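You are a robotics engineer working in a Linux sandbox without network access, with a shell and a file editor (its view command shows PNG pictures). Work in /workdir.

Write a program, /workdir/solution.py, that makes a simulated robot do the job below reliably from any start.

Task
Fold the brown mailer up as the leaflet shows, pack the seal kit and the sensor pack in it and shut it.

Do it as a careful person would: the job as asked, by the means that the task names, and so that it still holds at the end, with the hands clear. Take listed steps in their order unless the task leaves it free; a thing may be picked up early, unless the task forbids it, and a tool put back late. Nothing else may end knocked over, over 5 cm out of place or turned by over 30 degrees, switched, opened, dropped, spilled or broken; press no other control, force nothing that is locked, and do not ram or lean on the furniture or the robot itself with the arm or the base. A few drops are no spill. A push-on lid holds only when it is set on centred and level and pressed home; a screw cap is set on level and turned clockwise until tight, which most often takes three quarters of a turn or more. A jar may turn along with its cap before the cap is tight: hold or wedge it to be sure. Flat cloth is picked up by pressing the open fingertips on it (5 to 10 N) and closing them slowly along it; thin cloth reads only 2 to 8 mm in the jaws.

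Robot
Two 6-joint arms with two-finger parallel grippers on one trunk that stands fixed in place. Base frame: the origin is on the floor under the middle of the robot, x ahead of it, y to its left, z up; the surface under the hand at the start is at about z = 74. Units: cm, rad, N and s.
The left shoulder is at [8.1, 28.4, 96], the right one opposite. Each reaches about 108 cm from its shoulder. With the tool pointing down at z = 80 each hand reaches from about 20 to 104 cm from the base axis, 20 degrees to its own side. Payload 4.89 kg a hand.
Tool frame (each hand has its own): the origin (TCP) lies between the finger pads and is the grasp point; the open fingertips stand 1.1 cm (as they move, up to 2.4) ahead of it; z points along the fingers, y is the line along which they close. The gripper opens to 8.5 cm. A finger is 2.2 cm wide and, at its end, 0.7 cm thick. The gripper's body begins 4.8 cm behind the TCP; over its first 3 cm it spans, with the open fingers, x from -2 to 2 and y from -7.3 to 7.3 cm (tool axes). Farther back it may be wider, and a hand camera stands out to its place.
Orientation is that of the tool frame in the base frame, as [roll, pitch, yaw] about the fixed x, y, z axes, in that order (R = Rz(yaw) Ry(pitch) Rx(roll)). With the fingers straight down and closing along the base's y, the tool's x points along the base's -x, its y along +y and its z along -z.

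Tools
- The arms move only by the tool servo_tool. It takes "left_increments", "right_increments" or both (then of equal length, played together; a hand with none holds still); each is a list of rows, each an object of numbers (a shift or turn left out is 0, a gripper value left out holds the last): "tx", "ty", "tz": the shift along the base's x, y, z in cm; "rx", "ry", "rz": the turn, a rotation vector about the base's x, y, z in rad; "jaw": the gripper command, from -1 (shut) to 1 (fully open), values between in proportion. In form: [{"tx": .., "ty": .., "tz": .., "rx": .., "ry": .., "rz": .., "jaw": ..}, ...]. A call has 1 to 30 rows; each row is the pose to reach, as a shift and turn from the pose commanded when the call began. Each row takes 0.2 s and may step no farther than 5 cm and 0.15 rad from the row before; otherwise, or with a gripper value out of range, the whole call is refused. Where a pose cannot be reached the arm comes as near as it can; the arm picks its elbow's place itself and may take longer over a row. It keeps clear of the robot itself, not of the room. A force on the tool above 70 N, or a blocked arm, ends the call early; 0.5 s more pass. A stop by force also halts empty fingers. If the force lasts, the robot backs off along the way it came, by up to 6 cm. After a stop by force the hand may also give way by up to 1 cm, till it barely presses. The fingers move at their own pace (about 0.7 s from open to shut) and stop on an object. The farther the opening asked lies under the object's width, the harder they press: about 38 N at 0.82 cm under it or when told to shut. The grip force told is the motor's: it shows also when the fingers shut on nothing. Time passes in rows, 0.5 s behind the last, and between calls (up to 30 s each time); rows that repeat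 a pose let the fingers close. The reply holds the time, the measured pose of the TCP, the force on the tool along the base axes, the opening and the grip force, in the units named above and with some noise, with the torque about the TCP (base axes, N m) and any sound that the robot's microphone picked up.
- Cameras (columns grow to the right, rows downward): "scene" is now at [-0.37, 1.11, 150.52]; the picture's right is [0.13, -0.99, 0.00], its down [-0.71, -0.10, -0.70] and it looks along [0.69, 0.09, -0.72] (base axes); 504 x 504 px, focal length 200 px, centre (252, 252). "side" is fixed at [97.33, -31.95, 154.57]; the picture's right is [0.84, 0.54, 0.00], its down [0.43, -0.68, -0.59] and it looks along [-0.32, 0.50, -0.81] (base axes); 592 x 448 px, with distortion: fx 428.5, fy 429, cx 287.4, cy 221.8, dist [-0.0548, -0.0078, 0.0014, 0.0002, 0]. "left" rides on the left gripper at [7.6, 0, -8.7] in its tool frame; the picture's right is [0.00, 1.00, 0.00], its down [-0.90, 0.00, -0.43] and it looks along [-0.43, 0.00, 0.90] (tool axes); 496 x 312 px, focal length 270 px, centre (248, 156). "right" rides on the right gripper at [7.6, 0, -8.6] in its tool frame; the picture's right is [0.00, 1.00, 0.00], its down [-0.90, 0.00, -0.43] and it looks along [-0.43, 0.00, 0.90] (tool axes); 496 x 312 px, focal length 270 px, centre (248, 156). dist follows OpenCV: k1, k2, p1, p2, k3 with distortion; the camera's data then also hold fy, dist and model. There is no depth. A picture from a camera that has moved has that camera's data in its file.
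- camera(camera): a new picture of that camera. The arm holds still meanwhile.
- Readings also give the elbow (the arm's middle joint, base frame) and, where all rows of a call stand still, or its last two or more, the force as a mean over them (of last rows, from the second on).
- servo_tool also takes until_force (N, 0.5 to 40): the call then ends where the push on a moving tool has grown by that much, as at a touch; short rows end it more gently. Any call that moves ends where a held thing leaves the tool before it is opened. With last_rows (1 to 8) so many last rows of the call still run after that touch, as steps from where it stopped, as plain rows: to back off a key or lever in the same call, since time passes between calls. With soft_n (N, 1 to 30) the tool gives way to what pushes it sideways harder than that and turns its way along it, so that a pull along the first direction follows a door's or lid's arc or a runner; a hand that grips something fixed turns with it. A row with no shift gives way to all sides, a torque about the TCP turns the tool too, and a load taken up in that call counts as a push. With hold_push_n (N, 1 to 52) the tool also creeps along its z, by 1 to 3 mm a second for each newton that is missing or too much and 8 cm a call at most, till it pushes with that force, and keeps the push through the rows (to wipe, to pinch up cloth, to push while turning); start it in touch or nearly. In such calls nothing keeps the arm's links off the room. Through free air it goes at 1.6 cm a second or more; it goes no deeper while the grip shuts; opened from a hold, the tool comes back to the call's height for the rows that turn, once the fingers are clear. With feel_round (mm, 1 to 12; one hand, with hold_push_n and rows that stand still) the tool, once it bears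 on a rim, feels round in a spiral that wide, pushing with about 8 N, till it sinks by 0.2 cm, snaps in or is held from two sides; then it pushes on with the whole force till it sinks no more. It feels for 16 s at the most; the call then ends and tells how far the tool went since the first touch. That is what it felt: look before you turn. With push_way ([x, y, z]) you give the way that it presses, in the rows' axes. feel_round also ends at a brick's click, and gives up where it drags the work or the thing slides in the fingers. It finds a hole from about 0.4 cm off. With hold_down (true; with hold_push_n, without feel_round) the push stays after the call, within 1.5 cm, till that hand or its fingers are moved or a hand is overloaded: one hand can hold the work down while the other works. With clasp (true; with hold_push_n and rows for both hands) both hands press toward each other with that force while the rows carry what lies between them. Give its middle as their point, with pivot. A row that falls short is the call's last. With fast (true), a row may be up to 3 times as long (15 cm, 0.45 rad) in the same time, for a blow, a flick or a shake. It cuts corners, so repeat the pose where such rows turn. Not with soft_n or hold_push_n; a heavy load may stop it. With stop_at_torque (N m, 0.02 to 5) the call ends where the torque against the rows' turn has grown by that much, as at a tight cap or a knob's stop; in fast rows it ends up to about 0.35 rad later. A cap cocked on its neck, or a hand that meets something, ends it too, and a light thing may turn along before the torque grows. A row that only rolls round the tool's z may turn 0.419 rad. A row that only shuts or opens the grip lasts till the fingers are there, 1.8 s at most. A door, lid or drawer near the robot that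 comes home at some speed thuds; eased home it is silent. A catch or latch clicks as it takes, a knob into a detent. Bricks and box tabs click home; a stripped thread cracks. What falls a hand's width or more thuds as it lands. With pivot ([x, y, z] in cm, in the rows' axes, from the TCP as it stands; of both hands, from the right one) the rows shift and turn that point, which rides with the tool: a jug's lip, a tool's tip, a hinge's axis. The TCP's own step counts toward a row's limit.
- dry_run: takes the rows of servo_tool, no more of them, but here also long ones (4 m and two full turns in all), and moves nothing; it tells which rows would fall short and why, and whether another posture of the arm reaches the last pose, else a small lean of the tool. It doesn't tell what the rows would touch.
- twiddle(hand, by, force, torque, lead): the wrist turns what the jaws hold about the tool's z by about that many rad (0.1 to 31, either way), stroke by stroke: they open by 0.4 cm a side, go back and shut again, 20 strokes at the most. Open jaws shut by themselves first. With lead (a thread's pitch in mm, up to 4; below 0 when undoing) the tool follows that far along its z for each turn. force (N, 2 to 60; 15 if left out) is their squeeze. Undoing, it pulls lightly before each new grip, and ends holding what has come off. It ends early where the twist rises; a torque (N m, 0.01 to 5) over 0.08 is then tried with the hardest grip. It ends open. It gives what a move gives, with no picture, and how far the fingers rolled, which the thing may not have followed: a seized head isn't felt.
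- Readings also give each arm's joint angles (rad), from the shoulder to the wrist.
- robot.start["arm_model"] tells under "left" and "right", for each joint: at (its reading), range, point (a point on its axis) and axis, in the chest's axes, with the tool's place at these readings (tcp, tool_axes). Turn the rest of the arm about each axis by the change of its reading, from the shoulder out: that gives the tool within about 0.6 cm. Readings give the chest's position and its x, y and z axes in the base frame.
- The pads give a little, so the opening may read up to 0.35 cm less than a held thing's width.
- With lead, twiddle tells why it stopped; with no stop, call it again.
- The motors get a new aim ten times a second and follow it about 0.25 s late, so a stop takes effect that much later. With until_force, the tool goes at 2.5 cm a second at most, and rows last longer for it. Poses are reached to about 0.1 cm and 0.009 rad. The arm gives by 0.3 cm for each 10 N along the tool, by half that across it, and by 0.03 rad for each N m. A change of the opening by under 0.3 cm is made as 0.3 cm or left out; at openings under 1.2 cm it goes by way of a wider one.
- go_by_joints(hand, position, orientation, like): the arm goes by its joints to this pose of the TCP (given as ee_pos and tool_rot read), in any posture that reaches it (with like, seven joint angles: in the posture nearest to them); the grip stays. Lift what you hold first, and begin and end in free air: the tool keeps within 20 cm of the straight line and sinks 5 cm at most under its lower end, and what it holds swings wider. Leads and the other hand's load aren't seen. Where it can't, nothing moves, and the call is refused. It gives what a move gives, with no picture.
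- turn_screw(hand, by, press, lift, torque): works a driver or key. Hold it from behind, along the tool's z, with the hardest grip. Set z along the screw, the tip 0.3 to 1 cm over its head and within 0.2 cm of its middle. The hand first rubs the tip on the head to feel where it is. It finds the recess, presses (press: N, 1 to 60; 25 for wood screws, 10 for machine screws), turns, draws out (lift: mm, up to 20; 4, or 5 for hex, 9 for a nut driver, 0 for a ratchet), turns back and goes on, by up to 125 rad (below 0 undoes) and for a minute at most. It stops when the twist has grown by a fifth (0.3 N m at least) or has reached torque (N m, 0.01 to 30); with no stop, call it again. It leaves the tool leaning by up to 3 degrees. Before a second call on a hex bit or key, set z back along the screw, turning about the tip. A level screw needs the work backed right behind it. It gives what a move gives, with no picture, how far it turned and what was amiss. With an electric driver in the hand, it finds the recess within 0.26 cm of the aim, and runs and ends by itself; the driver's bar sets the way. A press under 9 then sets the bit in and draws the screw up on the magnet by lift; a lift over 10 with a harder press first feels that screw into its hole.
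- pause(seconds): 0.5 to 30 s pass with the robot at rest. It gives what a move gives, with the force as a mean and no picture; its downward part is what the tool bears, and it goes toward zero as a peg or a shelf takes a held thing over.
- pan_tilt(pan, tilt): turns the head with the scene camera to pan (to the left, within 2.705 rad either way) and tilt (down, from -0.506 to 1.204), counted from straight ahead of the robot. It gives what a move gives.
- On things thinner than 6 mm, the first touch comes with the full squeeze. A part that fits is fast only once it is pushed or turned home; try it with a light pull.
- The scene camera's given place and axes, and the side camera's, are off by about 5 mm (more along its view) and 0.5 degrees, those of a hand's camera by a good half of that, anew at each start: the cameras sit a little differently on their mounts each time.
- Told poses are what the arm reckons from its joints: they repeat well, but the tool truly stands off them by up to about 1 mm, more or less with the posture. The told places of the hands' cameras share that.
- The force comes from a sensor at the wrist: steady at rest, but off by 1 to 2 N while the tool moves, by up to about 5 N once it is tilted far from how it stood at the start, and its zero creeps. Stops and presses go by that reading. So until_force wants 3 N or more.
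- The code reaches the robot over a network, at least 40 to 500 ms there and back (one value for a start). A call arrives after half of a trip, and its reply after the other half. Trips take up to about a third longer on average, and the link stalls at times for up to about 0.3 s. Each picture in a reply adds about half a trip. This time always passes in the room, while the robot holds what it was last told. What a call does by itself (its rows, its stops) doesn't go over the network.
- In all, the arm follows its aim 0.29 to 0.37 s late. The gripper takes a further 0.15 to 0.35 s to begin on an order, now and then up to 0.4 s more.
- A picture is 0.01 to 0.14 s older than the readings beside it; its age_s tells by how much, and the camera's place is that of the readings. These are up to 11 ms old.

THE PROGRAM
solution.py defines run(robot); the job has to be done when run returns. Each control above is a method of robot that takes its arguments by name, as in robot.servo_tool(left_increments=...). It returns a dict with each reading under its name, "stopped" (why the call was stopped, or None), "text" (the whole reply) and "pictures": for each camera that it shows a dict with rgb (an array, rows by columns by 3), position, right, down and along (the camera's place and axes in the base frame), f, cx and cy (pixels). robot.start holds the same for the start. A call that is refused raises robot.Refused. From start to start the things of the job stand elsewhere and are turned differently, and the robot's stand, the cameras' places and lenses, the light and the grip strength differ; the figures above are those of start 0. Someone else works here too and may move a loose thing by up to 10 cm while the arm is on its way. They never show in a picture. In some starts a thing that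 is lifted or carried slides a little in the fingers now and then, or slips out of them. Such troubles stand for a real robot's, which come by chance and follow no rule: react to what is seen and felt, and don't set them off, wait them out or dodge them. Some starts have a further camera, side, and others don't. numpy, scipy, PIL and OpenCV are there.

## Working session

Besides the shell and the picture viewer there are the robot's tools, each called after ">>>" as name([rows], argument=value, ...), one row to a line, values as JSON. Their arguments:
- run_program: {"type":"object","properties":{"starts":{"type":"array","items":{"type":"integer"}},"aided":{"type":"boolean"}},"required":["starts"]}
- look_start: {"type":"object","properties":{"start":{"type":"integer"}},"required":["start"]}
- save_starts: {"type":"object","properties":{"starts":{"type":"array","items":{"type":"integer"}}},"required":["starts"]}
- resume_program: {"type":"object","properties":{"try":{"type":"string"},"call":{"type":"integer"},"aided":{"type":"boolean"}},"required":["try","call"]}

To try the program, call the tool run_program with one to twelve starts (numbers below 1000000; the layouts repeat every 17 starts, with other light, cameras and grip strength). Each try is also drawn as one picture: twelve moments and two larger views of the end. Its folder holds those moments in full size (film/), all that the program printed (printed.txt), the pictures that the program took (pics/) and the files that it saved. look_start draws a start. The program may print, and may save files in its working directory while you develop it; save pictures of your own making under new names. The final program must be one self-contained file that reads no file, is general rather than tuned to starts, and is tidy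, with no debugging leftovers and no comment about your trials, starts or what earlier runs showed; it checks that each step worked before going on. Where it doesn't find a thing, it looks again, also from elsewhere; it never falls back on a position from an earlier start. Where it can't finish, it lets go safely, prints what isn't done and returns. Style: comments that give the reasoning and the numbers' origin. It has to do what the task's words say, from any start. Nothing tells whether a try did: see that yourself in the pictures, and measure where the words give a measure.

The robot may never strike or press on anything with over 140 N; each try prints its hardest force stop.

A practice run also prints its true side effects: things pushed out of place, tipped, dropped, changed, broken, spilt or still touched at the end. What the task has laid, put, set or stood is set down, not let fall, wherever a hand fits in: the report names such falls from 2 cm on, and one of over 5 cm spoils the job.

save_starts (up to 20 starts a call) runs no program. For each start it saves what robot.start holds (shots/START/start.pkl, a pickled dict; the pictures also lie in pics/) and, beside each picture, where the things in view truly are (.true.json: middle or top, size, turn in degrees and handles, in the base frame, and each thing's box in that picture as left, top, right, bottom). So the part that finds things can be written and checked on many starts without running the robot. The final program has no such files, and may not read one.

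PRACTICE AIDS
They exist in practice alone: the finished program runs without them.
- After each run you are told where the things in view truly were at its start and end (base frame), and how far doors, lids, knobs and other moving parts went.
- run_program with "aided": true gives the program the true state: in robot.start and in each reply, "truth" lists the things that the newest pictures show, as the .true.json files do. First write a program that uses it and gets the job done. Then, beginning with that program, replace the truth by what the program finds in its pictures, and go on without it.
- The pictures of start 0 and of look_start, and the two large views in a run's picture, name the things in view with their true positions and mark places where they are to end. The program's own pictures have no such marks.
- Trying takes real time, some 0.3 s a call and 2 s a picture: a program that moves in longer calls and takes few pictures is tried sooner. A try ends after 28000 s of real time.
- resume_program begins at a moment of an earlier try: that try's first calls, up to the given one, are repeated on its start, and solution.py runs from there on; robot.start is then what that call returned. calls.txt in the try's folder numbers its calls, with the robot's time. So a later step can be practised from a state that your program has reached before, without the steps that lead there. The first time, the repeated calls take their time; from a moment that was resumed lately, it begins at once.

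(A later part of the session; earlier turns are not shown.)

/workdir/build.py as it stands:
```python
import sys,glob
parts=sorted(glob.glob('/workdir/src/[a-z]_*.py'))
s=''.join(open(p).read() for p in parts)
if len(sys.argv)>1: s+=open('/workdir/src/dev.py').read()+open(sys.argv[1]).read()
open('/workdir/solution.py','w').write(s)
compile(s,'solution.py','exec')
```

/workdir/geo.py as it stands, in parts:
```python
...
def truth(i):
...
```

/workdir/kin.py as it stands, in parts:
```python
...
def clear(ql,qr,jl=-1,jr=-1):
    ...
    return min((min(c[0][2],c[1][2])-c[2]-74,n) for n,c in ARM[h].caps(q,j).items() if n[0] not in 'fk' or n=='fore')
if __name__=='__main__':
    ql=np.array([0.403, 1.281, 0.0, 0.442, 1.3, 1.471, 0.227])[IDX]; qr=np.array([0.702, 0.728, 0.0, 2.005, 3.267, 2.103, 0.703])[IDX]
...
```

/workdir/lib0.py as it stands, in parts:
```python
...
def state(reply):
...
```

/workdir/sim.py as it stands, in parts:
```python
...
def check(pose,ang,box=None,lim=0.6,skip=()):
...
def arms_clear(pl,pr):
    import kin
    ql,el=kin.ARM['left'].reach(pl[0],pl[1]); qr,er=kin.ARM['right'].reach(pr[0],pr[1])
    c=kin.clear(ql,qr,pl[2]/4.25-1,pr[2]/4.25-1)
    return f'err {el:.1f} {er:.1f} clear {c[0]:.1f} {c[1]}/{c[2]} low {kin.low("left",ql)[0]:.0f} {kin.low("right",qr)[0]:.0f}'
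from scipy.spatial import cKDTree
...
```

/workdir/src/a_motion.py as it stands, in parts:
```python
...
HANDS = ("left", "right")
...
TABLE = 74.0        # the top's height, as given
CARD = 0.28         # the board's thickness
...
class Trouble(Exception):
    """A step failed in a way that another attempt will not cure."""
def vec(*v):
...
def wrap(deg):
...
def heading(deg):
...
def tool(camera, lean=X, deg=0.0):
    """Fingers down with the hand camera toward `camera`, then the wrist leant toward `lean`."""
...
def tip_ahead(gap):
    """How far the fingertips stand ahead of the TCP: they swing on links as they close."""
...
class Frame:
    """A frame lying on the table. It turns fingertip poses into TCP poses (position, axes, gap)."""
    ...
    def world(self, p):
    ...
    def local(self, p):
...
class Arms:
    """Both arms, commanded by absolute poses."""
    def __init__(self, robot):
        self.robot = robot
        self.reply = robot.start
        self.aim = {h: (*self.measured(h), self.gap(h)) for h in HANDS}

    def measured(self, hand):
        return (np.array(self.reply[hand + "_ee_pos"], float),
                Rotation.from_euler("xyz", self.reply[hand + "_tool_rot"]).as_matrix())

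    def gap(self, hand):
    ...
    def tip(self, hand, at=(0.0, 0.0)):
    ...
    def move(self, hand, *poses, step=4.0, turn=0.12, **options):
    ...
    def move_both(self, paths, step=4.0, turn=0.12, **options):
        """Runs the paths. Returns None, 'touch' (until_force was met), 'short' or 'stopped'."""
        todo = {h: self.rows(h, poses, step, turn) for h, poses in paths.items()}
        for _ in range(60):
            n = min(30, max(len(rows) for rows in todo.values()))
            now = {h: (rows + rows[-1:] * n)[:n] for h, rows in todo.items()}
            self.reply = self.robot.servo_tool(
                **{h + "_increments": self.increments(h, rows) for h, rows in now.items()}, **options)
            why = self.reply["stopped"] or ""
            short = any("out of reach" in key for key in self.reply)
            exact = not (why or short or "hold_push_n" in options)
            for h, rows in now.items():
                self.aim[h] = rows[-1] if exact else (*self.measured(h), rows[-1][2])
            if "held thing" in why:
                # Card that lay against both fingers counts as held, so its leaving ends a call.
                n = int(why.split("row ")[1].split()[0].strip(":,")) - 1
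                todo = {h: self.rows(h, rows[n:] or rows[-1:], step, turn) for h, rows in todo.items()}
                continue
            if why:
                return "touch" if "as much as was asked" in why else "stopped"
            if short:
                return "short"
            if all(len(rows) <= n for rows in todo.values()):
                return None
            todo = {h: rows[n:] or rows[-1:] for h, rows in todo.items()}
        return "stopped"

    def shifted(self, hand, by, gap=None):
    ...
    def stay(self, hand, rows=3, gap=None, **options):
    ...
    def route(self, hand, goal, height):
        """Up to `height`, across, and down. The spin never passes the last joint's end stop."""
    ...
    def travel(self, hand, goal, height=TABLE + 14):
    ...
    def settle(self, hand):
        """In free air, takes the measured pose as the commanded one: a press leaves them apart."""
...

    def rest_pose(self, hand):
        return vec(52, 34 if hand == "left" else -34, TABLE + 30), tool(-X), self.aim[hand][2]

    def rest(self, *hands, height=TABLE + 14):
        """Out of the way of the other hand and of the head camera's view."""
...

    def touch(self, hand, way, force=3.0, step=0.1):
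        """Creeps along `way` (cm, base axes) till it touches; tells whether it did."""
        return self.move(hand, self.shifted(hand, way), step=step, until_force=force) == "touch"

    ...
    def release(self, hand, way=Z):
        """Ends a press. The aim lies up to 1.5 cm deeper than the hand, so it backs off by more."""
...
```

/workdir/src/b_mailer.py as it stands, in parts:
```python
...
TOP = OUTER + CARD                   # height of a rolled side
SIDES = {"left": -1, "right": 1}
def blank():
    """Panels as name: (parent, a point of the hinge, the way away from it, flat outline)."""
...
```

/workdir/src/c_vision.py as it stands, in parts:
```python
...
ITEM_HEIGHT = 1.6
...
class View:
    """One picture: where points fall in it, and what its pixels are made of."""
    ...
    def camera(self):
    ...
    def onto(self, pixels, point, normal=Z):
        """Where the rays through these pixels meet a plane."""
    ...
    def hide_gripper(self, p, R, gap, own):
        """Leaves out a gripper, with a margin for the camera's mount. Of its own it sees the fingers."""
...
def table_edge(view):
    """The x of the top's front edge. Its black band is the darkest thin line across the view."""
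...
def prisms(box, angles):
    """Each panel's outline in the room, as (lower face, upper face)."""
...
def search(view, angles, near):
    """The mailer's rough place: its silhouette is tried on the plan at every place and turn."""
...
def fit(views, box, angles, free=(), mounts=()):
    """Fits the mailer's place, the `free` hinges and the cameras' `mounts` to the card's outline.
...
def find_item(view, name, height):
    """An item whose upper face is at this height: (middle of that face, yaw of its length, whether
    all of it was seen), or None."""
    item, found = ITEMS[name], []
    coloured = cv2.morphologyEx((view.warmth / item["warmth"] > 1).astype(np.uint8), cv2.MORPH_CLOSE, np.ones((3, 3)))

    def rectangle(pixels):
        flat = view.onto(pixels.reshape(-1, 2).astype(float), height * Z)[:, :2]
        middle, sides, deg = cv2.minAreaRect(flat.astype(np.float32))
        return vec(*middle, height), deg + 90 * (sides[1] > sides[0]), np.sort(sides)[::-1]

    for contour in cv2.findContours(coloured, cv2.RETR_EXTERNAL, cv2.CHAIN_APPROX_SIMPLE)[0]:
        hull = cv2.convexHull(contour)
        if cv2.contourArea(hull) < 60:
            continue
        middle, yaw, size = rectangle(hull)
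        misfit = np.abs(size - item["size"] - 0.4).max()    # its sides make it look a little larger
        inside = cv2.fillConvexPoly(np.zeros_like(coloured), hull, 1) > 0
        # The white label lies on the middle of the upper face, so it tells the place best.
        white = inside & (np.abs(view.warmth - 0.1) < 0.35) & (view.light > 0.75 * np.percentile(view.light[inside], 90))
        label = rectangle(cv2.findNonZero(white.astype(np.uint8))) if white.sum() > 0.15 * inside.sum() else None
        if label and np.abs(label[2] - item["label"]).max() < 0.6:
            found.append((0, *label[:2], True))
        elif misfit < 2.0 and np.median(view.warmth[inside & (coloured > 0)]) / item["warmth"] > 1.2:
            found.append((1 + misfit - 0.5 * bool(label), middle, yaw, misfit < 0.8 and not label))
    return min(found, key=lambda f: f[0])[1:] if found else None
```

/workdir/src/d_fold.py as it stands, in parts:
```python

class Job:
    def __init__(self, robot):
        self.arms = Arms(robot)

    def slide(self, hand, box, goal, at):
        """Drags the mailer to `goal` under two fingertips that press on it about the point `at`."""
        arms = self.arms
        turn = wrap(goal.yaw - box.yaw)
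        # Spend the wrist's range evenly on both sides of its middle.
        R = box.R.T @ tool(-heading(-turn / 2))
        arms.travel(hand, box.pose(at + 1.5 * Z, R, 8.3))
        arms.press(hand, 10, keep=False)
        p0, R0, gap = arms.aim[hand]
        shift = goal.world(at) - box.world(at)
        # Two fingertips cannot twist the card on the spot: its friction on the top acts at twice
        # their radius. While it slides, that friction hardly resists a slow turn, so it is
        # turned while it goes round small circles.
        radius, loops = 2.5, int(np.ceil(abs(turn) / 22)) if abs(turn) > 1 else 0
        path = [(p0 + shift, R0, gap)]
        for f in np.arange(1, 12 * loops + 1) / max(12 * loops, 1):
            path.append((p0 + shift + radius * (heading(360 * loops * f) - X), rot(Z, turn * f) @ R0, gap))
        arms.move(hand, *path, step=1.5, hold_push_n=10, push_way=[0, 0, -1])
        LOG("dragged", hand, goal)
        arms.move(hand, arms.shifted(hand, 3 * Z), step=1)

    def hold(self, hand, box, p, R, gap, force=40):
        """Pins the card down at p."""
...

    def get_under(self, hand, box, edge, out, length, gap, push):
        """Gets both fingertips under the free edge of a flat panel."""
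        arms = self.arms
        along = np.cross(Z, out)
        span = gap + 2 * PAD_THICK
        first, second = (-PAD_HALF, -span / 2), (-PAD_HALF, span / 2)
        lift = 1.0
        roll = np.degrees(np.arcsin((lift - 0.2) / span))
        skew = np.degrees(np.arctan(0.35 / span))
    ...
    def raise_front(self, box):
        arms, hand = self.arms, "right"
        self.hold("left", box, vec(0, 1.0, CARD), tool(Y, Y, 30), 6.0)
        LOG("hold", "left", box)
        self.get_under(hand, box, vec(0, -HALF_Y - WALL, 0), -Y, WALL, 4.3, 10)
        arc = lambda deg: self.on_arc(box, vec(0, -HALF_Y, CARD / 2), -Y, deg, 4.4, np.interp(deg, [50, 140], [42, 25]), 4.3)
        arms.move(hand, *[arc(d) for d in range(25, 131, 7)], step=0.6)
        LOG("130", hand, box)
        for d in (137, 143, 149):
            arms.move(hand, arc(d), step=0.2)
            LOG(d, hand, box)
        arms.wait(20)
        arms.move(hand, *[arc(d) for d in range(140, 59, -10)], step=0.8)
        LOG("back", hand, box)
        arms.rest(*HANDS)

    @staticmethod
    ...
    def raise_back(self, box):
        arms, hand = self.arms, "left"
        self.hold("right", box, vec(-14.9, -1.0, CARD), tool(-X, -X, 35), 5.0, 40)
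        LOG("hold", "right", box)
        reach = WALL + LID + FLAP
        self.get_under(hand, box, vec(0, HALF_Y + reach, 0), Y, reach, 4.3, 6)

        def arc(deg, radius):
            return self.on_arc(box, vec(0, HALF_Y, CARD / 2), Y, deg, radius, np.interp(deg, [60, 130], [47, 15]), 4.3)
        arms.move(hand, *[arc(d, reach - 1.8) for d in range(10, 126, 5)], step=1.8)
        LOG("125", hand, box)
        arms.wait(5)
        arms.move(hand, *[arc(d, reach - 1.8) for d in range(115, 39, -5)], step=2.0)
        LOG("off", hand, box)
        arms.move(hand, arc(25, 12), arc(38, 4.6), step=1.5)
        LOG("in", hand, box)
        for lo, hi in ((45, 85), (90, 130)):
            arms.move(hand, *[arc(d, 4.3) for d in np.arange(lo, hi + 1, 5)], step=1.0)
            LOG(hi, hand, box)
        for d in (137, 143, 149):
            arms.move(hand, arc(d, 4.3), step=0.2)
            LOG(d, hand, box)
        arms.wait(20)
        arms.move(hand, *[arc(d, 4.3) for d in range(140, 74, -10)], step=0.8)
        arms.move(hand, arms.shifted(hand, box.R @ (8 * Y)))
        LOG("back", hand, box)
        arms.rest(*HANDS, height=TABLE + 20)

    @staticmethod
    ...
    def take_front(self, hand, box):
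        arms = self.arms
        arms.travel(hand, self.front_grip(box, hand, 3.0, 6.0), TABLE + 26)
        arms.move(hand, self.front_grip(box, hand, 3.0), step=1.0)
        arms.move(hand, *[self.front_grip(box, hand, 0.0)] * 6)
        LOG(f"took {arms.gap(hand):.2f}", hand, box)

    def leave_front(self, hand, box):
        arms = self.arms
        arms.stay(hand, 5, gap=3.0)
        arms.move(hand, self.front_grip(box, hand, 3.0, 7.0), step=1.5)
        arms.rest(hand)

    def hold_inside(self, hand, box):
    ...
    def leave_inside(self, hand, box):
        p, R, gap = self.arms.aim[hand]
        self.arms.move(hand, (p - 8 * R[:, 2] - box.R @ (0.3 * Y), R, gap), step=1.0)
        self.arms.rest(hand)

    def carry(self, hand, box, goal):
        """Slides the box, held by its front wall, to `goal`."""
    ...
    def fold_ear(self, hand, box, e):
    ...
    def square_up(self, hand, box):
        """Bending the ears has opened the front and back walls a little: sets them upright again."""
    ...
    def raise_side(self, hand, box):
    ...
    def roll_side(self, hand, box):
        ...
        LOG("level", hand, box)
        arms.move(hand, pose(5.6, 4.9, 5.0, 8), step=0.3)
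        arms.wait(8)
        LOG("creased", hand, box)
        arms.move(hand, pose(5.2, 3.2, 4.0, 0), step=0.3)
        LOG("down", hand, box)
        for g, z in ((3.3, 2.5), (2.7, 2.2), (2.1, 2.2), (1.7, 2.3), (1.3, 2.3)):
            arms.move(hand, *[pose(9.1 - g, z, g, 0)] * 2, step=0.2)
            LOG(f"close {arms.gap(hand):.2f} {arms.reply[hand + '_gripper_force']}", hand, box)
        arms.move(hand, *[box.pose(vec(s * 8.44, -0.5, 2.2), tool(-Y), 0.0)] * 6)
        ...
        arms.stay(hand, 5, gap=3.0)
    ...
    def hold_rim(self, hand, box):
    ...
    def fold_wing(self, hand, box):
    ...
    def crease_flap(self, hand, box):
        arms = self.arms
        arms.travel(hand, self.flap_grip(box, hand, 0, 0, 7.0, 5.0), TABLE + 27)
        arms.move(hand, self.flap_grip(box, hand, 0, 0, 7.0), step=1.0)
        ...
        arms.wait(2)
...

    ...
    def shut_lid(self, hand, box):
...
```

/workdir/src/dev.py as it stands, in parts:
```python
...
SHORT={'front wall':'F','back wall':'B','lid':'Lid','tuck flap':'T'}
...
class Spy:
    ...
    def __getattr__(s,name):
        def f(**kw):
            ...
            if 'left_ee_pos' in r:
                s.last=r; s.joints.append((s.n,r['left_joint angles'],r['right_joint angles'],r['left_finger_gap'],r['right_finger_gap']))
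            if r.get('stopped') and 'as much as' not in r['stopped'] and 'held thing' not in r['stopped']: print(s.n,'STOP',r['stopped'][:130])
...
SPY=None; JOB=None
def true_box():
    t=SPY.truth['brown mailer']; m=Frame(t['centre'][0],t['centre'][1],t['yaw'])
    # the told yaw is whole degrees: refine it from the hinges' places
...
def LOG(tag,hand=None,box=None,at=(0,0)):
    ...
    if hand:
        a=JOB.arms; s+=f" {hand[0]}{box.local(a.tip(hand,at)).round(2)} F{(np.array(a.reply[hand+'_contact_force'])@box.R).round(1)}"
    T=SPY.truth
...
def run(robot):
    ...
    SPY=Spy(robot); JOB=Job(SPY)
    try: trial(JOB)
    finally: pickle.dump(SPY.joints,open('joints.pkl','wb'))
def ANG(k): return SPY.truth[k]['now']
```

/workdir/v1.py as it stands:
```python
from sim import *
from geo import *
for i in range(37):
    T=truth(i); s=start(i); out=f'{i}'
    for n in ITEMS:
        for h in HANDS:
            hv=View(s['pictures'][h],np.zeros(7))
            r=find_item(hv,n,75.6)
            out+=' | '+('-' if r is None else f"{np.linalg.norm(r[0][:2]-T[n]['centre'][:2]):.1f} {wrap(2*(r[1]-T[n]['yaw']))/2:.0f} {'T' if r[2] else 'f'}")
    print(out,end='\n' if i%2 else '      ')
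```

```bash
cd /workdir && python3 - <<'EOF'
p='src/c_vision.py'; s=open(p).read()
s=s.replace('''        flat = view.onto(pixels.reshape(-1, 2).astype(float), height * Z)[:, :2]
        middle, sides, deg = cv2.minAreaRect(flat.astype(np.float32))
        return vec(*middle, height), deg + 90 * (sides[1] > sides[0]), np.sort(sides)[::-1]
''','''        flat = view.onto(pixels.reshape(-1, 2).astype(float), height * Z)[:, :2].astype(np.float32)
        middle, sides, deg = cv2.minAreaRect(flat)
        filled = cv2.contourArea(cv2.convexHull(flat)) > 0.85 * sides[0] * sides[1]
        return vec(*middle, height), deg + 90 * (sides[1] > sides[0]), np.sort(sides)[::-1], filled
''').replace("middle, yaw, size = rectangle(hull)\n","middle, yaw, size, filled = rectangle(hull)\n        if not (35 < middle[0] < 110 and abs(middle[1]) < 62):\n            continue\n").replace("if label and np.abs(label[2]","if label and label[3] and np.abs(label[2]").replace("misfit < 0.8 and not label","misfit < 0.8 and filled and not label")
open(p,'w').write(s)

p='src/a_motion.py'; s=open(p).read()
s=s.replace('''        self.aim = {h: (*self.measured(h), self.gap(h)) for h in HANDS}
''','''        self.aim = {h: (*self.measured(h), self.gap(h)) for h in HANDS}
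        self.clicked = False
''').replace('''            why = self.reply["stopped"] or ""
''','''            why = self.reply["stopped"] or ""
            self.clicked |= "click" in str(self.reply.get("heard", ""))
''')
a=s.index('    def rest_pose'); b=s.index('    def touch(')
s=s[:a]+'''    def travel_both(self, goals, height):
        self.move_both({h: self.route(h, goal, height) + [goal] * 2 for h, goal in goals.items()})

'''+s[b:]
open(p,'w').write(s)
EOF
python3 v1.py | sed -n '4p;7p;14p'
cat > src/d_eyes.py <<'EOF'


CAMERA = vec(7.6, 0, -8.7)              # a hand camera's place in its tool's frame
SIGHT = vec(-0.326, 0, 0.945)           # a line of sight of it that passes well above the fingers
HIGH = TABLE + 24                       # the hands clear the upright lid and flap (20.7 cm) here


class Eyes:
    """Keeps track of the mailer's place and folds, and finds the items."""

    def __init__(self, arms):
        self.arms = arms
        self.mounts = {camera: np.zeros(7) for camera in ("scene", *HANDS)}
        self.casts = {}
        self.edge = None        # x of the top's front edge
        self.box = None         # the mailer's frame
        self.folds = {}         # the angles that its hinges should have by now
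        self.views = []         # the pictures in which it was last seen

    def picture(self, camera):
        arms = self.arms
        picture = arms.robot.camera(camera=camera)["pictures"][camera]
        # A camera's first picture is a wide one, in which the grey top prevails and gives the cast.
        view = View(picture, self.mounts[camera], self.casts.get(camera))
        self.casts[camera] = view.cast
        for hand in HANDS:
            view.hide_gripper(*arms.measured(hand), arms.gap(hand), hand == camera)
        KEEP(camera, picture, view)
        return view

    def withdraw(self, *hands):
        """Takes hands out to their sides, from where they overlook their halves of the top."""
        self.arms.travel_both({h: (vec(self.edge + 5 if self.edge else 55, -SIDES[h] * 36, TABLE + 32), tool(-X), 8.5)
                               for h in hands}, HIGH)

    def outlook(self, hand, azimuth=118, lean=22, distance=46):
        """The pose from which a hand's camera sees the mailer, obliquely from the hand's own side."""
        middle = np.vstack([faces[0] for faces in prisms(self.box, self.folds)]).mean(axis=0)
        out = heading(-SIDES[hand] * azimuth)
        R = tool(out, out, lean)
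        return middle - R @ (distance * SIGHT + CAMERA), R, 8.5

    def find_mailer(self):
        """Searches the whole top with the head's camera."""
        self.withdraw(*HANDS)
        for pan, tilt in ((0.0, 0.85), (0.3, 0.7), (-0.3, 1.0)):
            self.arms.reply = self.arms.robot.pan_tilt(pan=pan, tilt=tilt)
            view = self.picture("scene")
            self.edge = self.edge or table_edge(view)
            score, box = search(view, self.folds, (self.box or Frame(self.edge + 18)).origin)
            LOG(f"search {score:.2f} edge {self.edge:.1f}")
            if score > 0.55:
                self.box = fit([view], box, self.folds)[0]
                return
        raise Trouble("the mailer is not to be seen")

    def look(self, *hands):
        """Measures the mailer's place with these hands' cameras (both if none is named)."""
        for azimuth in (118, 145, 100):
            self.arms.travel_both({h: self.outlook(h, azimuth) for h in hands or HANDS}, HIGH)
            self.views = [self.picture(h) for h in hands or HANDS]
            box, angles, share = fit(self.views, self.box, self.folds, [n for n in self.folds if self.folds[n]])
            SEEN(box, angles, share, self)
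            if share > 0.55:
                self.box = box
                return
            if not hands:
                self.find_mailer()
        raise Trouble("the mailer does not look as it should")

    def calibrate(self):
        """Finds how the hand cameras sit on their mounts, from views of the flat blank.

        An error of a mount turns with the hand while the blank stays, so the views differ in spin.
        """
        views = list(self.views)
        for hand in HANDS:
            s = -SIDES[hand]
            for azimuth, height in ((80, 17), (255, 19)):
                place = self.box.origin + vec(-5, 3 + s * (8 if azimuth < 180 else 13), height)
                self.arms.travel_both({hand: (place, tool(heading(s * azimuth)), 8.5)}, TABLE + 15)
                views.append(self.picture(hand))
            self.arms.travel_both({hand: self.outlook(hand)}, TABLE + 15)
        self.box, _, share = fit(views, self.box, {}, mounts=[self.mounts[h] for h in HANDS])
        SEEN(self.box, {}, share, self)
        print(np.round([self.mounts[h] for h in HANDS], 2))

    def survey(self, names):
        """Rough places (middle, yaw) of items that lie on the top; it looks from several places."""
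        found = {}
        self.withdraw(*HANDS)
        for ahead, aside in ((None, None), (14, 22), (2, 46), (22, 38), (2, 16)):
            if ahead:
                self.arms.travel_both({h: (vec(min(self.edge + ahead, 78), -SIDES[h] * aside, TABLE + 28), tool(-X), 8.5)
                                       for h in HANDS}, HIGH)
            for view in map(self.picture, HANDS):
                for name in names:
                    sight = find_item(view, name, TABLE + ITEM_HEIGHT)
                    if sight and not (name in found and found[name][2]):
                        found[name] = sight
            if all(name in found and found[name][2] for name in names):
                break
        if ahead:
            self.withdraw(*HANDS)
        for name in names:
            if name not in found:
                raise Trouble(f"the {name} is not to be seen")
        return {name: sight[:2] for name, sight in found.items()}
EOF
git mv 2>/dev/null; mv src/d_fold.py src/e_fold.py; cp -r src src_bak1
```

```text
6 | 0.5 0 T | - | - | 0.7 -12 f      7 | 0.1 1 T | - | - | 0.3 -0 T
12 | 0.3 -0 T | - | - | -      13 | 0.1 -1 T | - | - | 0.4 0 T
26 | 0.4 -0 T | - | - | 0.4 0 T      27 | 0.3 0 T | - | - | 0.6 -0 f
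```

```bash
cd /workdir && python3 - <<'EOF'
p='src/e_fold.py'; s=open(p).read()
s=s.replace('''class Job:
    def __init__(self, robot):
        self.arms = Arms(robot)
''','''class Folder:
    def __init__(self, arms, eyes):
        self.arms, self.eyes = arms, eyes
''')
s=s.replace('''        turn = wrap(goal.yaw - box.yaw)
        # Spend''','''        turn = float(np.clip(1.3 * wrap(goal.yaw - box.yaw), -170, 170))
        # Spend''')
s=s.replace('''        arms.move(hand, arms.shifted(hand, 3 * Z), step=1)

    def hold(''','''        arms.release(hand)

    def hold(''')
s=s.replace('''        LOG("back", hand, box)
        arms.rest(*HANDS)
''','''        LOG("back", hand, box)
        arms.release("left")
''').replace('''        arms.rest(*HANDS, height=TABLE + 20)
''','''        arms.release("right")
''').replace('''7.0), step=1.5)
        arms.rest(hand)
''','''7.0), step=1.5)
''').replace('''        self.arms.rest(hand)
''','''        self.arms.settle(hand)
''')
open(p,'w').write(s)
EOF
cat > src/f_pack.py <<'EOF'


class Packer:
    """Moves the two items: first out of the folding's way, later into the tray."""

    TIP_LIFT = 0.35     # the fingertips stay this far over an item's underside, clear of flat card
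    SQUEEZE = 0.4       # cm under an item's width: a firm grip, well short of the hardest

    def __init__(self, arms, eyes):
        self.arms, self.eyes = arms, eyes

    def grip(self, name, middle, yaw, floor, slack=-SQUEEZE):
        """The pose with the fingers across an item that lies at height `floor`, camera toward the robot."""
        width, way = ITEMS[name]["size"][1], heading(yaw)
        place = vec(*middle[:2], TABLE + floor + self.TIP_LIFT + tip_ahead(width))
        return place, tool(-way if way[0] > 0 else way), min(width + slack, 8.5)

    def holds(self, hand, name):
        width = ITEMS[name]["size"][1]
        return abs(self.arms.gap(hand) - width) < 0.5 and self.arms.reply[hand + "_gripper_force"] > 8

    def pick(self, hand, name, middle, yaw):
        """Grips an item on the top. It is looked at last from right above, for it may have been moved."""
        arms, eyes = self.arms, self.eyes
        for _ in range(7):
            arms.travel(hand, self.grip(name, middle, yaw, 9.0, 9.0))
            sight = find_item(eyes.picture(hand), name, TABLE + ITEM_HEIGHT)
            ITEM(name, sight)
            if not sight:
                middle, yaw = eyes.survey([name])[name]
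                continue
            below = sight[2] and np.linalg.norm((sight[0] - middle)[:2]) < 4.0
            middle, yaw = sight[:2]
            if not below:
                continue
            arms.move(hand, *arms.route(hand, self.grip(name, middle, yaw, 2.0, 2.6), TABLE + 7), step=2.5)
            if not arms.move(hand, self.grip(name, middle, yaw, 0.0, 2.6), step=0.5, until_force=8):
                arms.move(hand, *[self.grip(name, middle, yaw, 0.0)] * 5)
                LOG(f"gripped {arms.gap(hand):.2f} {arms.reply[hand + '_gripper_force']}")
                if self.holds(hand, name):
                    return middle, yaw
            self.let_go(hand, name, 2.6, 9.0)
        raise Trouble(f"the {name} could not be gripped")

    def let_go(self, hand, name, slack, rise):
        self.arms.stay(hand, 5, gap=ITEMS[name]["size"][1] + slack)
        self.arms.move(hand, self.arms.shifted(hand, rise * Z), step=1.5)

    def set_down(self, hand, name, middle, yaw, floor):
        """Lowers the held item till it bears; tells whether that was on `floor`."""
        goal = self.grip(name, middle, yaw, floor - 0.2)
        self.arms.move(hand, goal, step=0.4, until_force=5)
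        LOG(f"set down {self.arms.measured(hand)[0][2] - goal[0][2] - 0.2:.2f}")
        return self.arms.measured(hand)[0][2] - goal[0][2] < 1.6

    def clear_top(self):
        """Moves any item that lies where the blank or the hands will pass to a far corner."""
        eyes = self.eyes
        for _ in range(6):
            places = eyes.survey(ITEMS)
            amiss = [name for name, (middle, _) in places.items() if middle[0] < eyes.edge + 25 or abs(middle[1]) < 30]
            if not amiss:
                return
            for name in amiss:
                middle, yaw = places[name]
                hand = "left" if middle[1] > 0 else "right"
                # The leaning hands pass within 22 cm of the edge, and the blank within 26 cm of y = 0.
                spots = [vec(min(eyes.edge + 28, 92), np.sign(middle[1]) * y, 0) for y in (41, 32.5, 49)]
                spot = next(s for s in spots if all(np.linalg.norm((s - p)[:2]) > 7.5 for n, (p, _) in places.items() if n != name))
                middle, yaw = self.pick(hand, name, middle, yaw)
                # Carried just over the top, it comes to no harm if it slips.
                self.arms.move(hand, self.grip(name, middle, yaw, 1.0), self.grip(name, spot, 0, 1.0), step=2.5)
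                LOG(f"carried {self.holds(hand, name)}")
                if self.holds(hand, name):
                    self.set_down(hand, name, spot, 0, 0.0)
                self.let_go(hand, name, 2.6, 6.0)
                places[name] = spot, 0
                eyes.withdraw(hand)
        raise Trouble("the items do not stay out of the way")

    def offset(self, hand, name):
        """How far the held item's middle lies from the fingers along its length, or None if it is lost."""
        p, R = self.arms.measured(hand)
        sight = find_item(self.eyes.picture(hand), name, self.arms.tip(hand)[2] + ITEM_HEIGHT - self.TIP_LIFT)
        LOG(f"in hand {sight and ((sight[0] - p) @ R).round(2)} {sight and sight[2]} {self.holds(hand, name)}")
        return (sight[0] - p) @ R[:, 0] * R[:, 0] if sight and sight[2] and self.holds(hand, name) else None

    def put_in(self, hand, name, place, x):
        """Lays an item across the tray at its x; tells whether it got there."""
        arms, box = self.arms, self.eyes.box
        middle, yaw = self.pick(hand, name, *place)
        beside, inside, along = box.world(vec(SIDES[hand] * 20, 0.4, 0)), box.world(vec(x, 0.4, 0)), box.yaw + 90
        arms.move(hand, self.grip(name, middle, yaw, 1.0), self.grip(name, beside, along, 1.0), step=2.5)
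        if self.holds(hand, name):
            arms.move(hand, self.grip(name, beside, along, TOP + 1.5), self.grip(name, inside, along, TOP + 1.5), step=2.5)
            offset = self.offset(hand, name)
            if offset is not None:
                arms.move(hand, self.grip(name, inside - offset, along, TOP + 1.5))
                self.set_down(hand, name, inside - offset, along, CARD)
                self.let_go(hand, name, 0.7, 2.2)
                return True
        return False

    def push_aside(self, hand, name, x0, x1):
        """The knuckles keep an item from being laid near a wall, so it is pushed there afterwards."""
        arms, box, s = self.arms, self.eyes.box, np.sign(x1)
        half = ITEMS[name]["size"][1] / 2

        def pose(x, z):
            return box.pose(vec(x - s * (half + 1.25), 0.4, z), tool(-Y))
        arms.move(hand, arms.shifted(hand, Z))
        arms.stay(hand, 5, gap=0.0)
        arms.move(hand, pose(x0 - 0.8 * s, 3.0), pose(x0 - 0.8 * s, 0.7), pose(x1, 0.7), pose(x1 - s, 0.8), step=0.5)

    def pack(self):
        eyes = self.eyes
        side = None
        for name in ITEMS:
            place = eyes.survey([name])[name]
            hand = "left" if place[0][1] > 0 else "right"
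            x = 2.2 * SIDES[hand] if side is None else -2.5 * side
            if not self.put_in(hand, name, place, x):
                raise Trouble("slip")
            if side is None:
                side = SIDES[hand]
                self.push_aside(hand, name, x, 4.0 * side)
            self.arms.move(hand, self.arms.shifted(hand, 9 * Z), step=2.0)
            self.arms.travel_both({hand: eyes.outlook(hand, 180, -10, 34)}, HIGH)
            view = eyes.picture(hand)
            for n in ITEMS:
                ITEM(n, find_item(view, n, TABLE + CARD + ITEM_HEIGHT), eyes.box)
EOF
cat > src/g_job.py <<'EOF'


class Job:
    def __init__(self, robot):
        self.arms = Arms(robot)
        self.eyes = Eyes(self.arms)
        self.folder = Folder(self.arms, self.eyes)
        self.packer = Packer(self.arms, self.eyes)

    def get_ready(self):
        eyes = self.eyes
        eyes.find_mailer()
        self.packer.clear_top()
        rough = eyes.box.origin[0]
        eyes.look()
        eyes.edge += float(np.clip(eyes.box.origin[0] - rough, -2.5, 2.5))
        goal = Frame(eyes.edge + 17.5, -4, 0)
        for _ in range(8):
            box = eyes.box
            if abs(wrap(box.yaw)) < 5 and np.linalg.norm(box.origin - goal.origin) < 1.0:
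                return eyes.calibrate()
            at = vec(0, 3.5, CARD)
            hand = "left" if box.world(at)[1] > 0 else "right"
            self.folder.slide(hand, box, goal, at)
            eyes.find_mailer()
            eyes.look()
        raise Trouble("the blank could not be brought to its working place")

    def raise_walls(self):
        eyes, folder = self.eyes, self.folder
        folder.raise_front(eyes.box)
        eyes.folds["front"] = 89
        eyes.look()
        NEED(F=75)
        folder.raise_back(eyes.box)
        eyes.folds["back"] = 89
        eyes.look()
        NEED(B=75)

    def turn_box(self):
        eyes, folder = self.eyes, self.folder
        goal = Frame(eyes.edge + 11, 0, -90)
        folder.take_front("left", eyes.box)
        folder.carry("left", eyes.box, goal)
        folder.leave_front("left", goal)
        eyes.box = goal
        eyes.look()

    def fold_ears(self, hand):
        eyes, folder = self.eyes, self.folder
        for e, name in ((-1, "front"), (1, "back")):
            folder.fold_ear(hand, eyes.box, e)
            eyes.folds[f"{hand} {name} ear"] = 90

    def fold_side(self, hand):
        eyes, folder = self.eyes, self.folder
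        folder.raise_side(hand, eyes.box)
        NEED(**{hand[0] + "O": 30})
        folder.roll_side(hand, eyes.box)
        eyes.folds.update({f"{hand} {name}": 90 for name in ("outer", "rim", "inner")})

    def fold_tray(self):
        eyes, folder = self.eyes, self.folder
        folder.hold_inside("left", eyes.box)
        self.fold_ears("right")
        eyes.look("right")
        folder.leave_inside("left", eyes.box)
        eyes.look()
        folder.hold_inside("right", eyes.box)
        self.fold_ears("left")
        folder.square_up("left", eyes.box)
        eyes.look("left")
        self.fold_side("left")
        eyes.look("left")
        folder.leave_inside("right", eyes.box)
        eyes.look()
        NEED(lO=80, lI=80)
        folder.hold_inside("left", eyes.box)
        self.fold_side("right")
        eyes.look("right")
        folder.leave_inside("left", eyes.box)
        eyes.look()
        NEED(rO=80, rI=80)

    def shut(self):
        arms, eyes, folder = self.arms, self.eyes, self.folder
        eyes.look()
        folder.hold_rim("right", eyes.box)
        folder.fold_wing("left", eyes.box)
        eyes.folds["left wing"] = 94
        arms.release("right")
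        eyes.look()
        folder.hold_rim("left", eyes.box)
        folder.fold_wing("right", eyes.box)
        eyes.folds["right wing"] = 94
        eyes.look("right")
        folder.crease_flap("right", eyes.box)
        eyes.folds["flap"] = 44
        eyes.look("right")
        folder.shut_lid("right", eyes.box)
        eyes.folds.update(lid=89, flap=90)
        arms.release("left")
        eyes.look()
        eyes.withdraw(*HANDS)

    def steps(self):
        return self.get_ready, self.raise_walls, self.turn_box, self.fold_tray, self.packer.pack, self.shut
EOF
cat >> src/dev.py <<'EOF'
LONG={v:k.replace(' wall top',' rim').replace(' wall','').replace('lid wing','wing').replace('tuck ','') for k,v in SHORT.items()}
BRIEF={v:k for k,v in LONG.items()}
KEPT=[]
def KEEP(camera,picture,view):
    a=JOB.arms; e=JOB.eyes
    KEPT.append(dict(n=SPY.n,camera=camera,picture=picture,hands={h:(*a.measured(h),a.gap(h)) for h in HANDS},cast=view.cast,mount=view.mount.copy(),folds=dict(e.folds),
        box=e.box and (*e.box.origin[:2],e.box.yaw),truth={k:{f:t.get(f) for f in ('centre','yaw','now','pivot','tilt')} for k,t in SPY.truth.items()},fresh=set(SPY.fresh)))
def SEEN(box,angles,share,eyes):
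    if 'brown mailer' not in SPY.truth: return print(SPY.n,'SEEN',box.origin[:2].round(1),round(box.yaw,1),f'q{share:.2f}',' '.join(f"{BRIEF[k]}{v:.0f}" for k,v in angles.items()))
    t=true_box()
    print(SPY.n,f"SEEN t{SPY.last['clock']:.0f}",box.origin[:2].round(1),round(box.yaw,1),'err',t.local(box.origin)[:2].round(2),round(wrap(box.yaw-t.yaw),1),f'q{share:.2f}',' '.join(f"{BRIEF[k]}{v:.0f}/{SPY.truth[BRIEF[k]]['now']:.0f}" for k,v in angles.items() if BRIEF[k] in SPY.truth and abs(v-SPY.truth[BRIEF[k]]['now'])>3))
def ITEM(name,sight,box=None):
    t=SPY.truth.get(name)
    if not sight: return print(SPY.n,name,'not seen')
    print(SPY.n,name,(box.local(sight[0]) if box else sight[0])[:2].round(1),round(sight[1]),sight[2],t and f"err {(sight[0][:2]-t['centre'][:2]).round(2)} {wrap(2*(sight[1]-t['yaw']))/2:.0f} z{t['centre'][2]}")
def NEED(**k):
    for n,v in k.items():
        if n in SPY.truth and ANG(n)<v: raise Trouble(f'dev: {n} is {ANG(n)}')
EOF
python3 - <<'EOF'
p='/workdir/src/dev.py'; s=open(p).read()
s=s.replace("""    try: trial(JOB)
    finally: pickle.dump(SPY.joints,open('joints.pkl','wb'))""","""    try: trial(JOB)
    except Trouble as e: print('TROUBLE',e)
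    finally: pickle.dump(SPY.joints,open('joints.pkl','wb')); pickle.dump(KEPT,open('kept.pkl','wb'))""")
open(p,'w').write(s)
EOF
cat > t.py <<'EOF'
def trial(job):
    for step in job.steps():
        step(); LOG('== '+step.__name__)
EOF
python3 build.py t.py
cat > fake.py <<'EOF'
"""Runs the job against a robot that only integrates poses; reports reach and clearance."""
import sys
from sim import *
import sim, kin, geo
G=sim.__dict__
def mk(edge,b0,items):
    st=geo.start(0); pose={h:[np.array(st[h+'_ee_pos']),Rotation.from_euler('xyz',st[h+'_tool_rot']).as_matrix(),8.5] for h in HANDS}
    q={h:kin.ARM[h].q0.copy() for h in HANDS}; log={}; 
    class Rb:
        start=st; t=0; n=0
        def reply(s,stop=None):
            r={'stopped':stop}
            for h,(p,R,g) in pose.items(): r.update({h+'_ee_pos':p,h+'_tool_rot':Rotation.from_matrix(R).as_euler('xyz'),h+'_finger_gap':g,h+'_contact_force':[0,0,0],h+'_gripper_force':20})
            return r
        def pause(s,seconds): s.t+=seconds; return s.reply()
        def servo_tool(s,left_increments=None,right_increments=None,**o):
            inc={'left':left_increments,'right':right_increments}; n=len(left_increments or right_increments); p0={h:list(pose[h]) for h in HANDS}; s.t+=.2*n+.8; s.n+=1
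            f=sys._getframe(); names=[]
            while f: names.append(f.f_code.co_name); f=f.f_back
            tag='/'.join([x for x in names if x not in('servo_tool','move','move_both','stay','mk','<module>','travel_both')][:3][::-1])
            if 'touch' in names:
                h='left' if left_increments else 'right'; pose[h][0]=pose[h][0]-(.6 if 'get_under' in names else 1.1)*Z; return s.reply('as much as was asked')
            for k in range(n):
                for h in HANDS:
                    if inc[h]:
                        r=inc[h][k]; pose[h]=[p0[h][0]+[r['tx'],r['ty'],r['tz']],Rotation.from_rotvec([r['rx'],r['ry'],r['rz']]).as_matrix()@p0[h][1],(r['jaw']+1)*4.25]
                        q0=q[h]; q[h],e=kin.ARM[h].ik(pose[h][0],pose[h][1],q[h])
                        if e>.3: log.setdefault((tag,h+' reach'),[]).append(-e)
                        if np.abs(q0-q[h]).max()>.5: log.setdefault((tag,h+' jump'),[]).append(-np.abs(q0-q[h]).max())
                if k%2==0 or k==n-1:
                    c=kin.clear(q['left'],q['right'],pose['left'][2]/4.25-1,pose['right'][2]/4.25-1)
                    if c[0]<3.5: log.setdefault((tag,f'{c[1]}/{c[2]}'),[]).append(c[0])
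                    if ('travel' in names or 'travel_both' in names or 'put_in' in names or 'push_aside' in names) and job.eyes.box:
                        for h in HANDS:
                            if inc[h] and pose[h][0][2]<101:
                                for w in check(pose[h],job.eyes.folds,job.eyes.box,.45).split('; '):
                                    if w: log.setdefault((tag,h+' '+w.rsplit(' ',1)[0]),[]).append(float(w.split()[-1]))
            return s.reply()
    rb=Rb(); job=Job(rb); E=job.eyes; state={'box':Frame(*b0)}
    for n in('LOG','SEEN','ITEM','NEED','KEEP'): G[n]=lambda *a,**k:None
    E.picture=lambda c:c
    def fm(): E.withdraw(*HANDS); E.edge=edge; E.box=state['box']
    E.find_mailer=fm
    G['fit']=lambda v,b,a,*x,**k:(b,a,1.)
    sl=job.folder.slide
    def slide(h,b,g,at): sl(h,b,g,at); state['box']=g
    job.folder.slide=slide
    def fi(v,n,h):
        if v in HANDS and abs(pose[v][2]-ITEMS[n]['size'][1]+.4)<.05: return pose[v][0],0,True
        return vec(*items[n][:2],h),items[n][2],True
    G['find_item']=fi
    lg=job.packer.let_go
    def let_go(h,n,*a): items[n]=(*pose[h][0][:2],0); lg(h,n,*a)
    job.packer.let_go=let_go
    job.arms.force=lambda h:np.zeros(3) if sys._getframe(1).f_locals.get('free') is None else -20*sys._getframe(1).f_locals['inward']
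    for s in job.steps(): s(); print(s.__name__,round(rb.t),rb.n,end='; ')
    print()
    for k,v in log.items(): print('  ',*k,round(min(v),2),len(v))
if __name__=='__main__':
    for i,e in [(int(a.split(':')[0]),float(a.split(':')[1])) for a in sys.argv[1:]]:
        T=geo.truth(i); g=lambda n:(*T[n]['centre'][:2],T[n]['yaw'])
        mk(e,g('brown mailer'),{n:g(n) for n in ITEMS})
EOF
time python3 fake.py 2:65 1:45.5
```

```text
[[0. 0. 0. 0. 0. 0. 0.]
 [0. 0. 0. 0. 0. 0. 0.]]
get_ready 120 40; raise_walls 271 81; turn_box 291 88; fold_tray 680 207; pack 750 236; shut 933 287; 
   raise_walls/raise_front fa/fb 2.56 6
   turn_box/take_front/travel kn/fa 2.11 1
   fold_tray/fold_side/roll_side kn/box 2.09 13
   fold_tray/fold_side/roll_side box/kn 2.09 13
   pack/put_in/pick left table:pad+ 0.27 3
   pack/put_in left flap:box 0.31 3
   pack/put_in/set_down left flap:box 0.28 8
   pack/put_in/set_down left lid:box 0.18 9
   pack/put_in/set_down left base:pad+ 0.07 1
   pack/put_in/set_down left left rim:link+ 0.4 1
   pack/put_in/set_down left left inner:link+ 0.32 1
   pack/put_in/set_down left table:pad+ 0.35 1
   put_in/let_go/let_go left base:pad- 0.28 3
   put_in/let_go/let_go left lid:box 0.18 5
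   put_in/let_go/let_go left left rim:link+ 0.03 3
   put_in/let_go/let_go left left inner:link+ -0.11 3
   put_in/let_go/let_go left flap:box 0.28 2
   put_in/let_go/let_go left left rim:fing+ 0.24 1
   put_in/let_go/let_go left left inner:fing+ 0.18 1
   pack/push_aside left lid:box 0.19 17
   pack/push_aside left flap:box 0.29 11
   pack/push_aside left base:pad+ 0.42 4
   pack left reach -8.34 4
   pack/survey/withdraw left reach -8.34 1
   pack/put_in/pick right table:pad+ 0.3 3
   pack/put_in right flap:box 0.31 3
   pack/put_in/set_down right flap:box 0.28 8
   pack/put_in/set_down right lid:box 0.18 8
   pack/put_in/set_down right base:pad+ 0.1 1
   pack/put_in/set_down right right rim:link- 0.35 1
   pack/put_in/set_down right right inner:link- 0.27 1
   pack/put_in/set_down right table:pad+ 0.38 1
   put_in/let_go/let_go right base:pad+ 0.28 3
   put_in/let_go/let_go right lid:box 0.18 5
   put_in/let_go/let_go right right rim:link- -0.04 3
   put_in/let_go/let_go right right inner:link- -0.14 3
   put_in/let_go/let_go right flap:box 0.28 2
   put_in/let_go/let_go right right rim:fing- 0.24 1
   put_in/let_go/let_go right right inner:fing- 0.18 1
   pack right reach -8.26 4
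   pack right jump -0.54 1
   shut/look right reach -8.26 1
   shut/hold_rim/travel right right wing:link- 0.32 2
   shut/shut_lid/travel right reach -36.27 5
   shut/shut_lid/travel right jump -0.5 1
   shut/shut_lid right reach -13.58 3
[[0. 0. 0. 0. 0. 0. 0.]
 [0. 0. 0. 0. 0. 0. 0.]]
get_ready 132 42; raise_walls 283 83; turn_box 303 90; fold_tray 692 209; pack 762 238; shut 945 289; 
   raise_walls/raise_front fb/fa 2.56 6
   turn_box/take_front/travel kn/fa 2.11 1
   fold_tray/fold_side/roll_side kn/box 2.08 13
   fold_tray/fold_side/roll_side box/kn 2.08 13
   pack/put_in/pick left table:pad+ 0.27 3
   pack/put_in left flap:box 0.31 3
   pack/put_in/set_down left flap:box 0.28 8
   pack/put_in/set_down left lid:box 0.18 9
   pack/put_in/set_down left base:pad+ 0.07 1
   pack/put_in/set_down left left rim:link+ 0.4 1
   pack/put_in/set_down left left inner:link+ 0.32 1
   pack/put_in/set_down left table:pad+ 0.35 1
   put_in/let_go/let_go left base:pad+ 0.28 3
   put_in/let_go/let_go left lid:box 0.18 5
   put_in/let_go/let_go left left rim:link+ 0.03 3
   put_in/let_go/let_go left left inner:link+ -0.11 3
   put_in/let_go/let_go left flap:box 0.28 2
   put_in/let_go/let_go left left rim:fing+ 0.24 1
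   put_in/let_go/let_go left left inner:fing+ 0.18 1
   pack/push_aside left lid:box 0.19 17
   pack/push_aside left flap:box 0.29 11
   pack/push_aside left base:pad+ 0.42 4
   pack/put_in/pick right table:pad+ 0.3 3
   pack/put_in right flap:box 0.31 3
   pack/put_in/set_down right flap:box 0.28 8
   pack/put_in/set_down right lid:box 0.18 8
   pack/put_in/set_down right base:pad+ 0.1 1
   pack/put_in/set_down right right rim:link- 0.35 1
   pack/put_in/set_down right right inner:link- 0.27 1
   pack/put_in/set_down right table:pad+ 0.38 1
   put_in/let_go/let_go right base:pad+ 0.28 3
   put_in/let_go/let_go right lid:box 0.18 5
   put_in/let_go/let_go right right rim:link- -0.04 3
   put_in/let_go/let_go right right inner:link- -0.14 3
   put_in/let_go/let_go right flap:box 0.28 2
   put_in/let_go/let_go right right rim:fing- 0.24 1
   put_in/let_go/let_go right right inner:fing- 0.18 1
   shut/hold_rim/travel right right wing:link- 0.32 2
real	1m6.389s
user	1m6.448s
sys	0m0.052s
```

```bash
cd /workdir && python3 - <<'EOF'
p='src/f_pack.py'; s=open(p).read()
s=s.replace('''        place = vec(*middle[:2], TABLE + floor + self.TIP_LIFT + tip_ahead(width))
        return place, tool(-way if way[0] > 0 else way), min(width + slack, 8.5)
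''','''        way *= -1 if way[0] > 0 else 1
        R = tool(way, way, 8)       # the lean keeps the gripper's body off the upright lid
        place = vec(*middle[:2], TABLE + floor + self.TIP_LIFT + 0.1) - tip_ahead(width) * R[:, 2]
        return place, R, min(width + slack, 8.5)
''').replace('''        p, R = self.arms.measured(hand)
        sight = find_item(self.eyes.picture(hand), name, self.arms.tip(hand)[2] + ITEM_HEIGHT - self.TIP_LIFT)
        LOG(f"in hand {sight and ((sight[0] - p) @ R).round(2)} {sight and sight[2]} {self.holds(hand, name)}")
        return (sight[0] - p) @ R[:, 0] * R[:, 0] if sight and sight[2] and self.holds(hand, name) else None
''','''        tip, way = self.arms.tip(hand), np.cross(self.arms.measured(hand)[1][:, 1], Z)
        sight = find_item(self.eyes.picture(hand), name, tip[2] + ITEM_HEIGHT - self.TIP_LIFT - 0.1)
        LOG(f"in hand {sight and (sight[0] - tip).round(2)} {sight and sight[2]} {self.holds(hand, name)}")
        ITEM(name, sight)
        return (sight[0] - tip) @ way * way if sight and sight[2] and self.holds(hand, name) else None
''').replace("self.let_go(hand, name, 0.7, 2.2)","self.let_go(hand, name, 0.5, 2.2)").replace("0.4, z), tool(-Y))","0.4, z), tool(-Y, -Y, 8))")
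s=s.replace("x = 2.2 * SIDES[hand] if side is None else -2.5 * side","x = 1.8 * SIDES[hand] if side is None else -2.35 * side").replace("4.0 * side","4.1 * side")
s=s.replace("eyes.outlook(hand, 180, -10, 34)","eyes.outlook(hand, 150, 0, 33)")
open(p,'w').write(s)
p='src/g_job.py'; s=open(p).read()
s=s.replace('''        goal = Frame(eyes.edge + 11, 0, -90)
''','''        goal = Frame(np.clip(68, eyes.edge + 8.5, eyes.edge + 11), 0, -90)
        eyes.withdraw("right")
''')
open(p,'w').write(s)
p='src/e_fold.py'; s=open(p).read()
s=s.replace("TABLE + 27","HIGH").replace("TABLE + 26","HIGH")
open(p,'w').write(s)
EOF
python3 build.py t.py; python3 fake.py 2:65 | grep -v "table:\|base:"
```

```text
[[0. 0. 0. 0. 0. 0. 0.]
 [0. 0. 0. 0. 0. 0. 0.]]
get_ready 121 40; raise_walls 272 81; turn_box 295 89; fold_tray 684 208; pack 756 237; shut 939 288; 
   raise_walls/raise_front fa/fb 2.56 6
   fold_tray/fold_side/roll_side kn/box 2.09 13
   fold_tray/fold_side/roll_side box/kn 2.09 13
   put_in/let_go/let_go left left inner:link+ 0.33 3
   pack/put_in/set_down right right inner:link- 0.37 1
   put_in/let_go/let_go right right rim:link- 0.18 3
   put_in/let_go/let_go right right inner:link- 0.06 3
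   put_in/let_go/let_go right right rim:fing- 0.39 1
   put_in/let_go/let_go right right inner:fing- 0.35 1
   shut/hold_rim/travel right right wing:link- 0.32 2
   shut/shut_lid/travel right reach -6.3 1
```

```bash
cd /workdir && sed -i 's/eyes.edge + 11), 0, -90)/eyes.edge + 11), -3, -90)/' src/g_job.py && python3 build.py t.py; python3 fake.py 2:65 | grep "reach\|jump"
```

```text
(no output)
```

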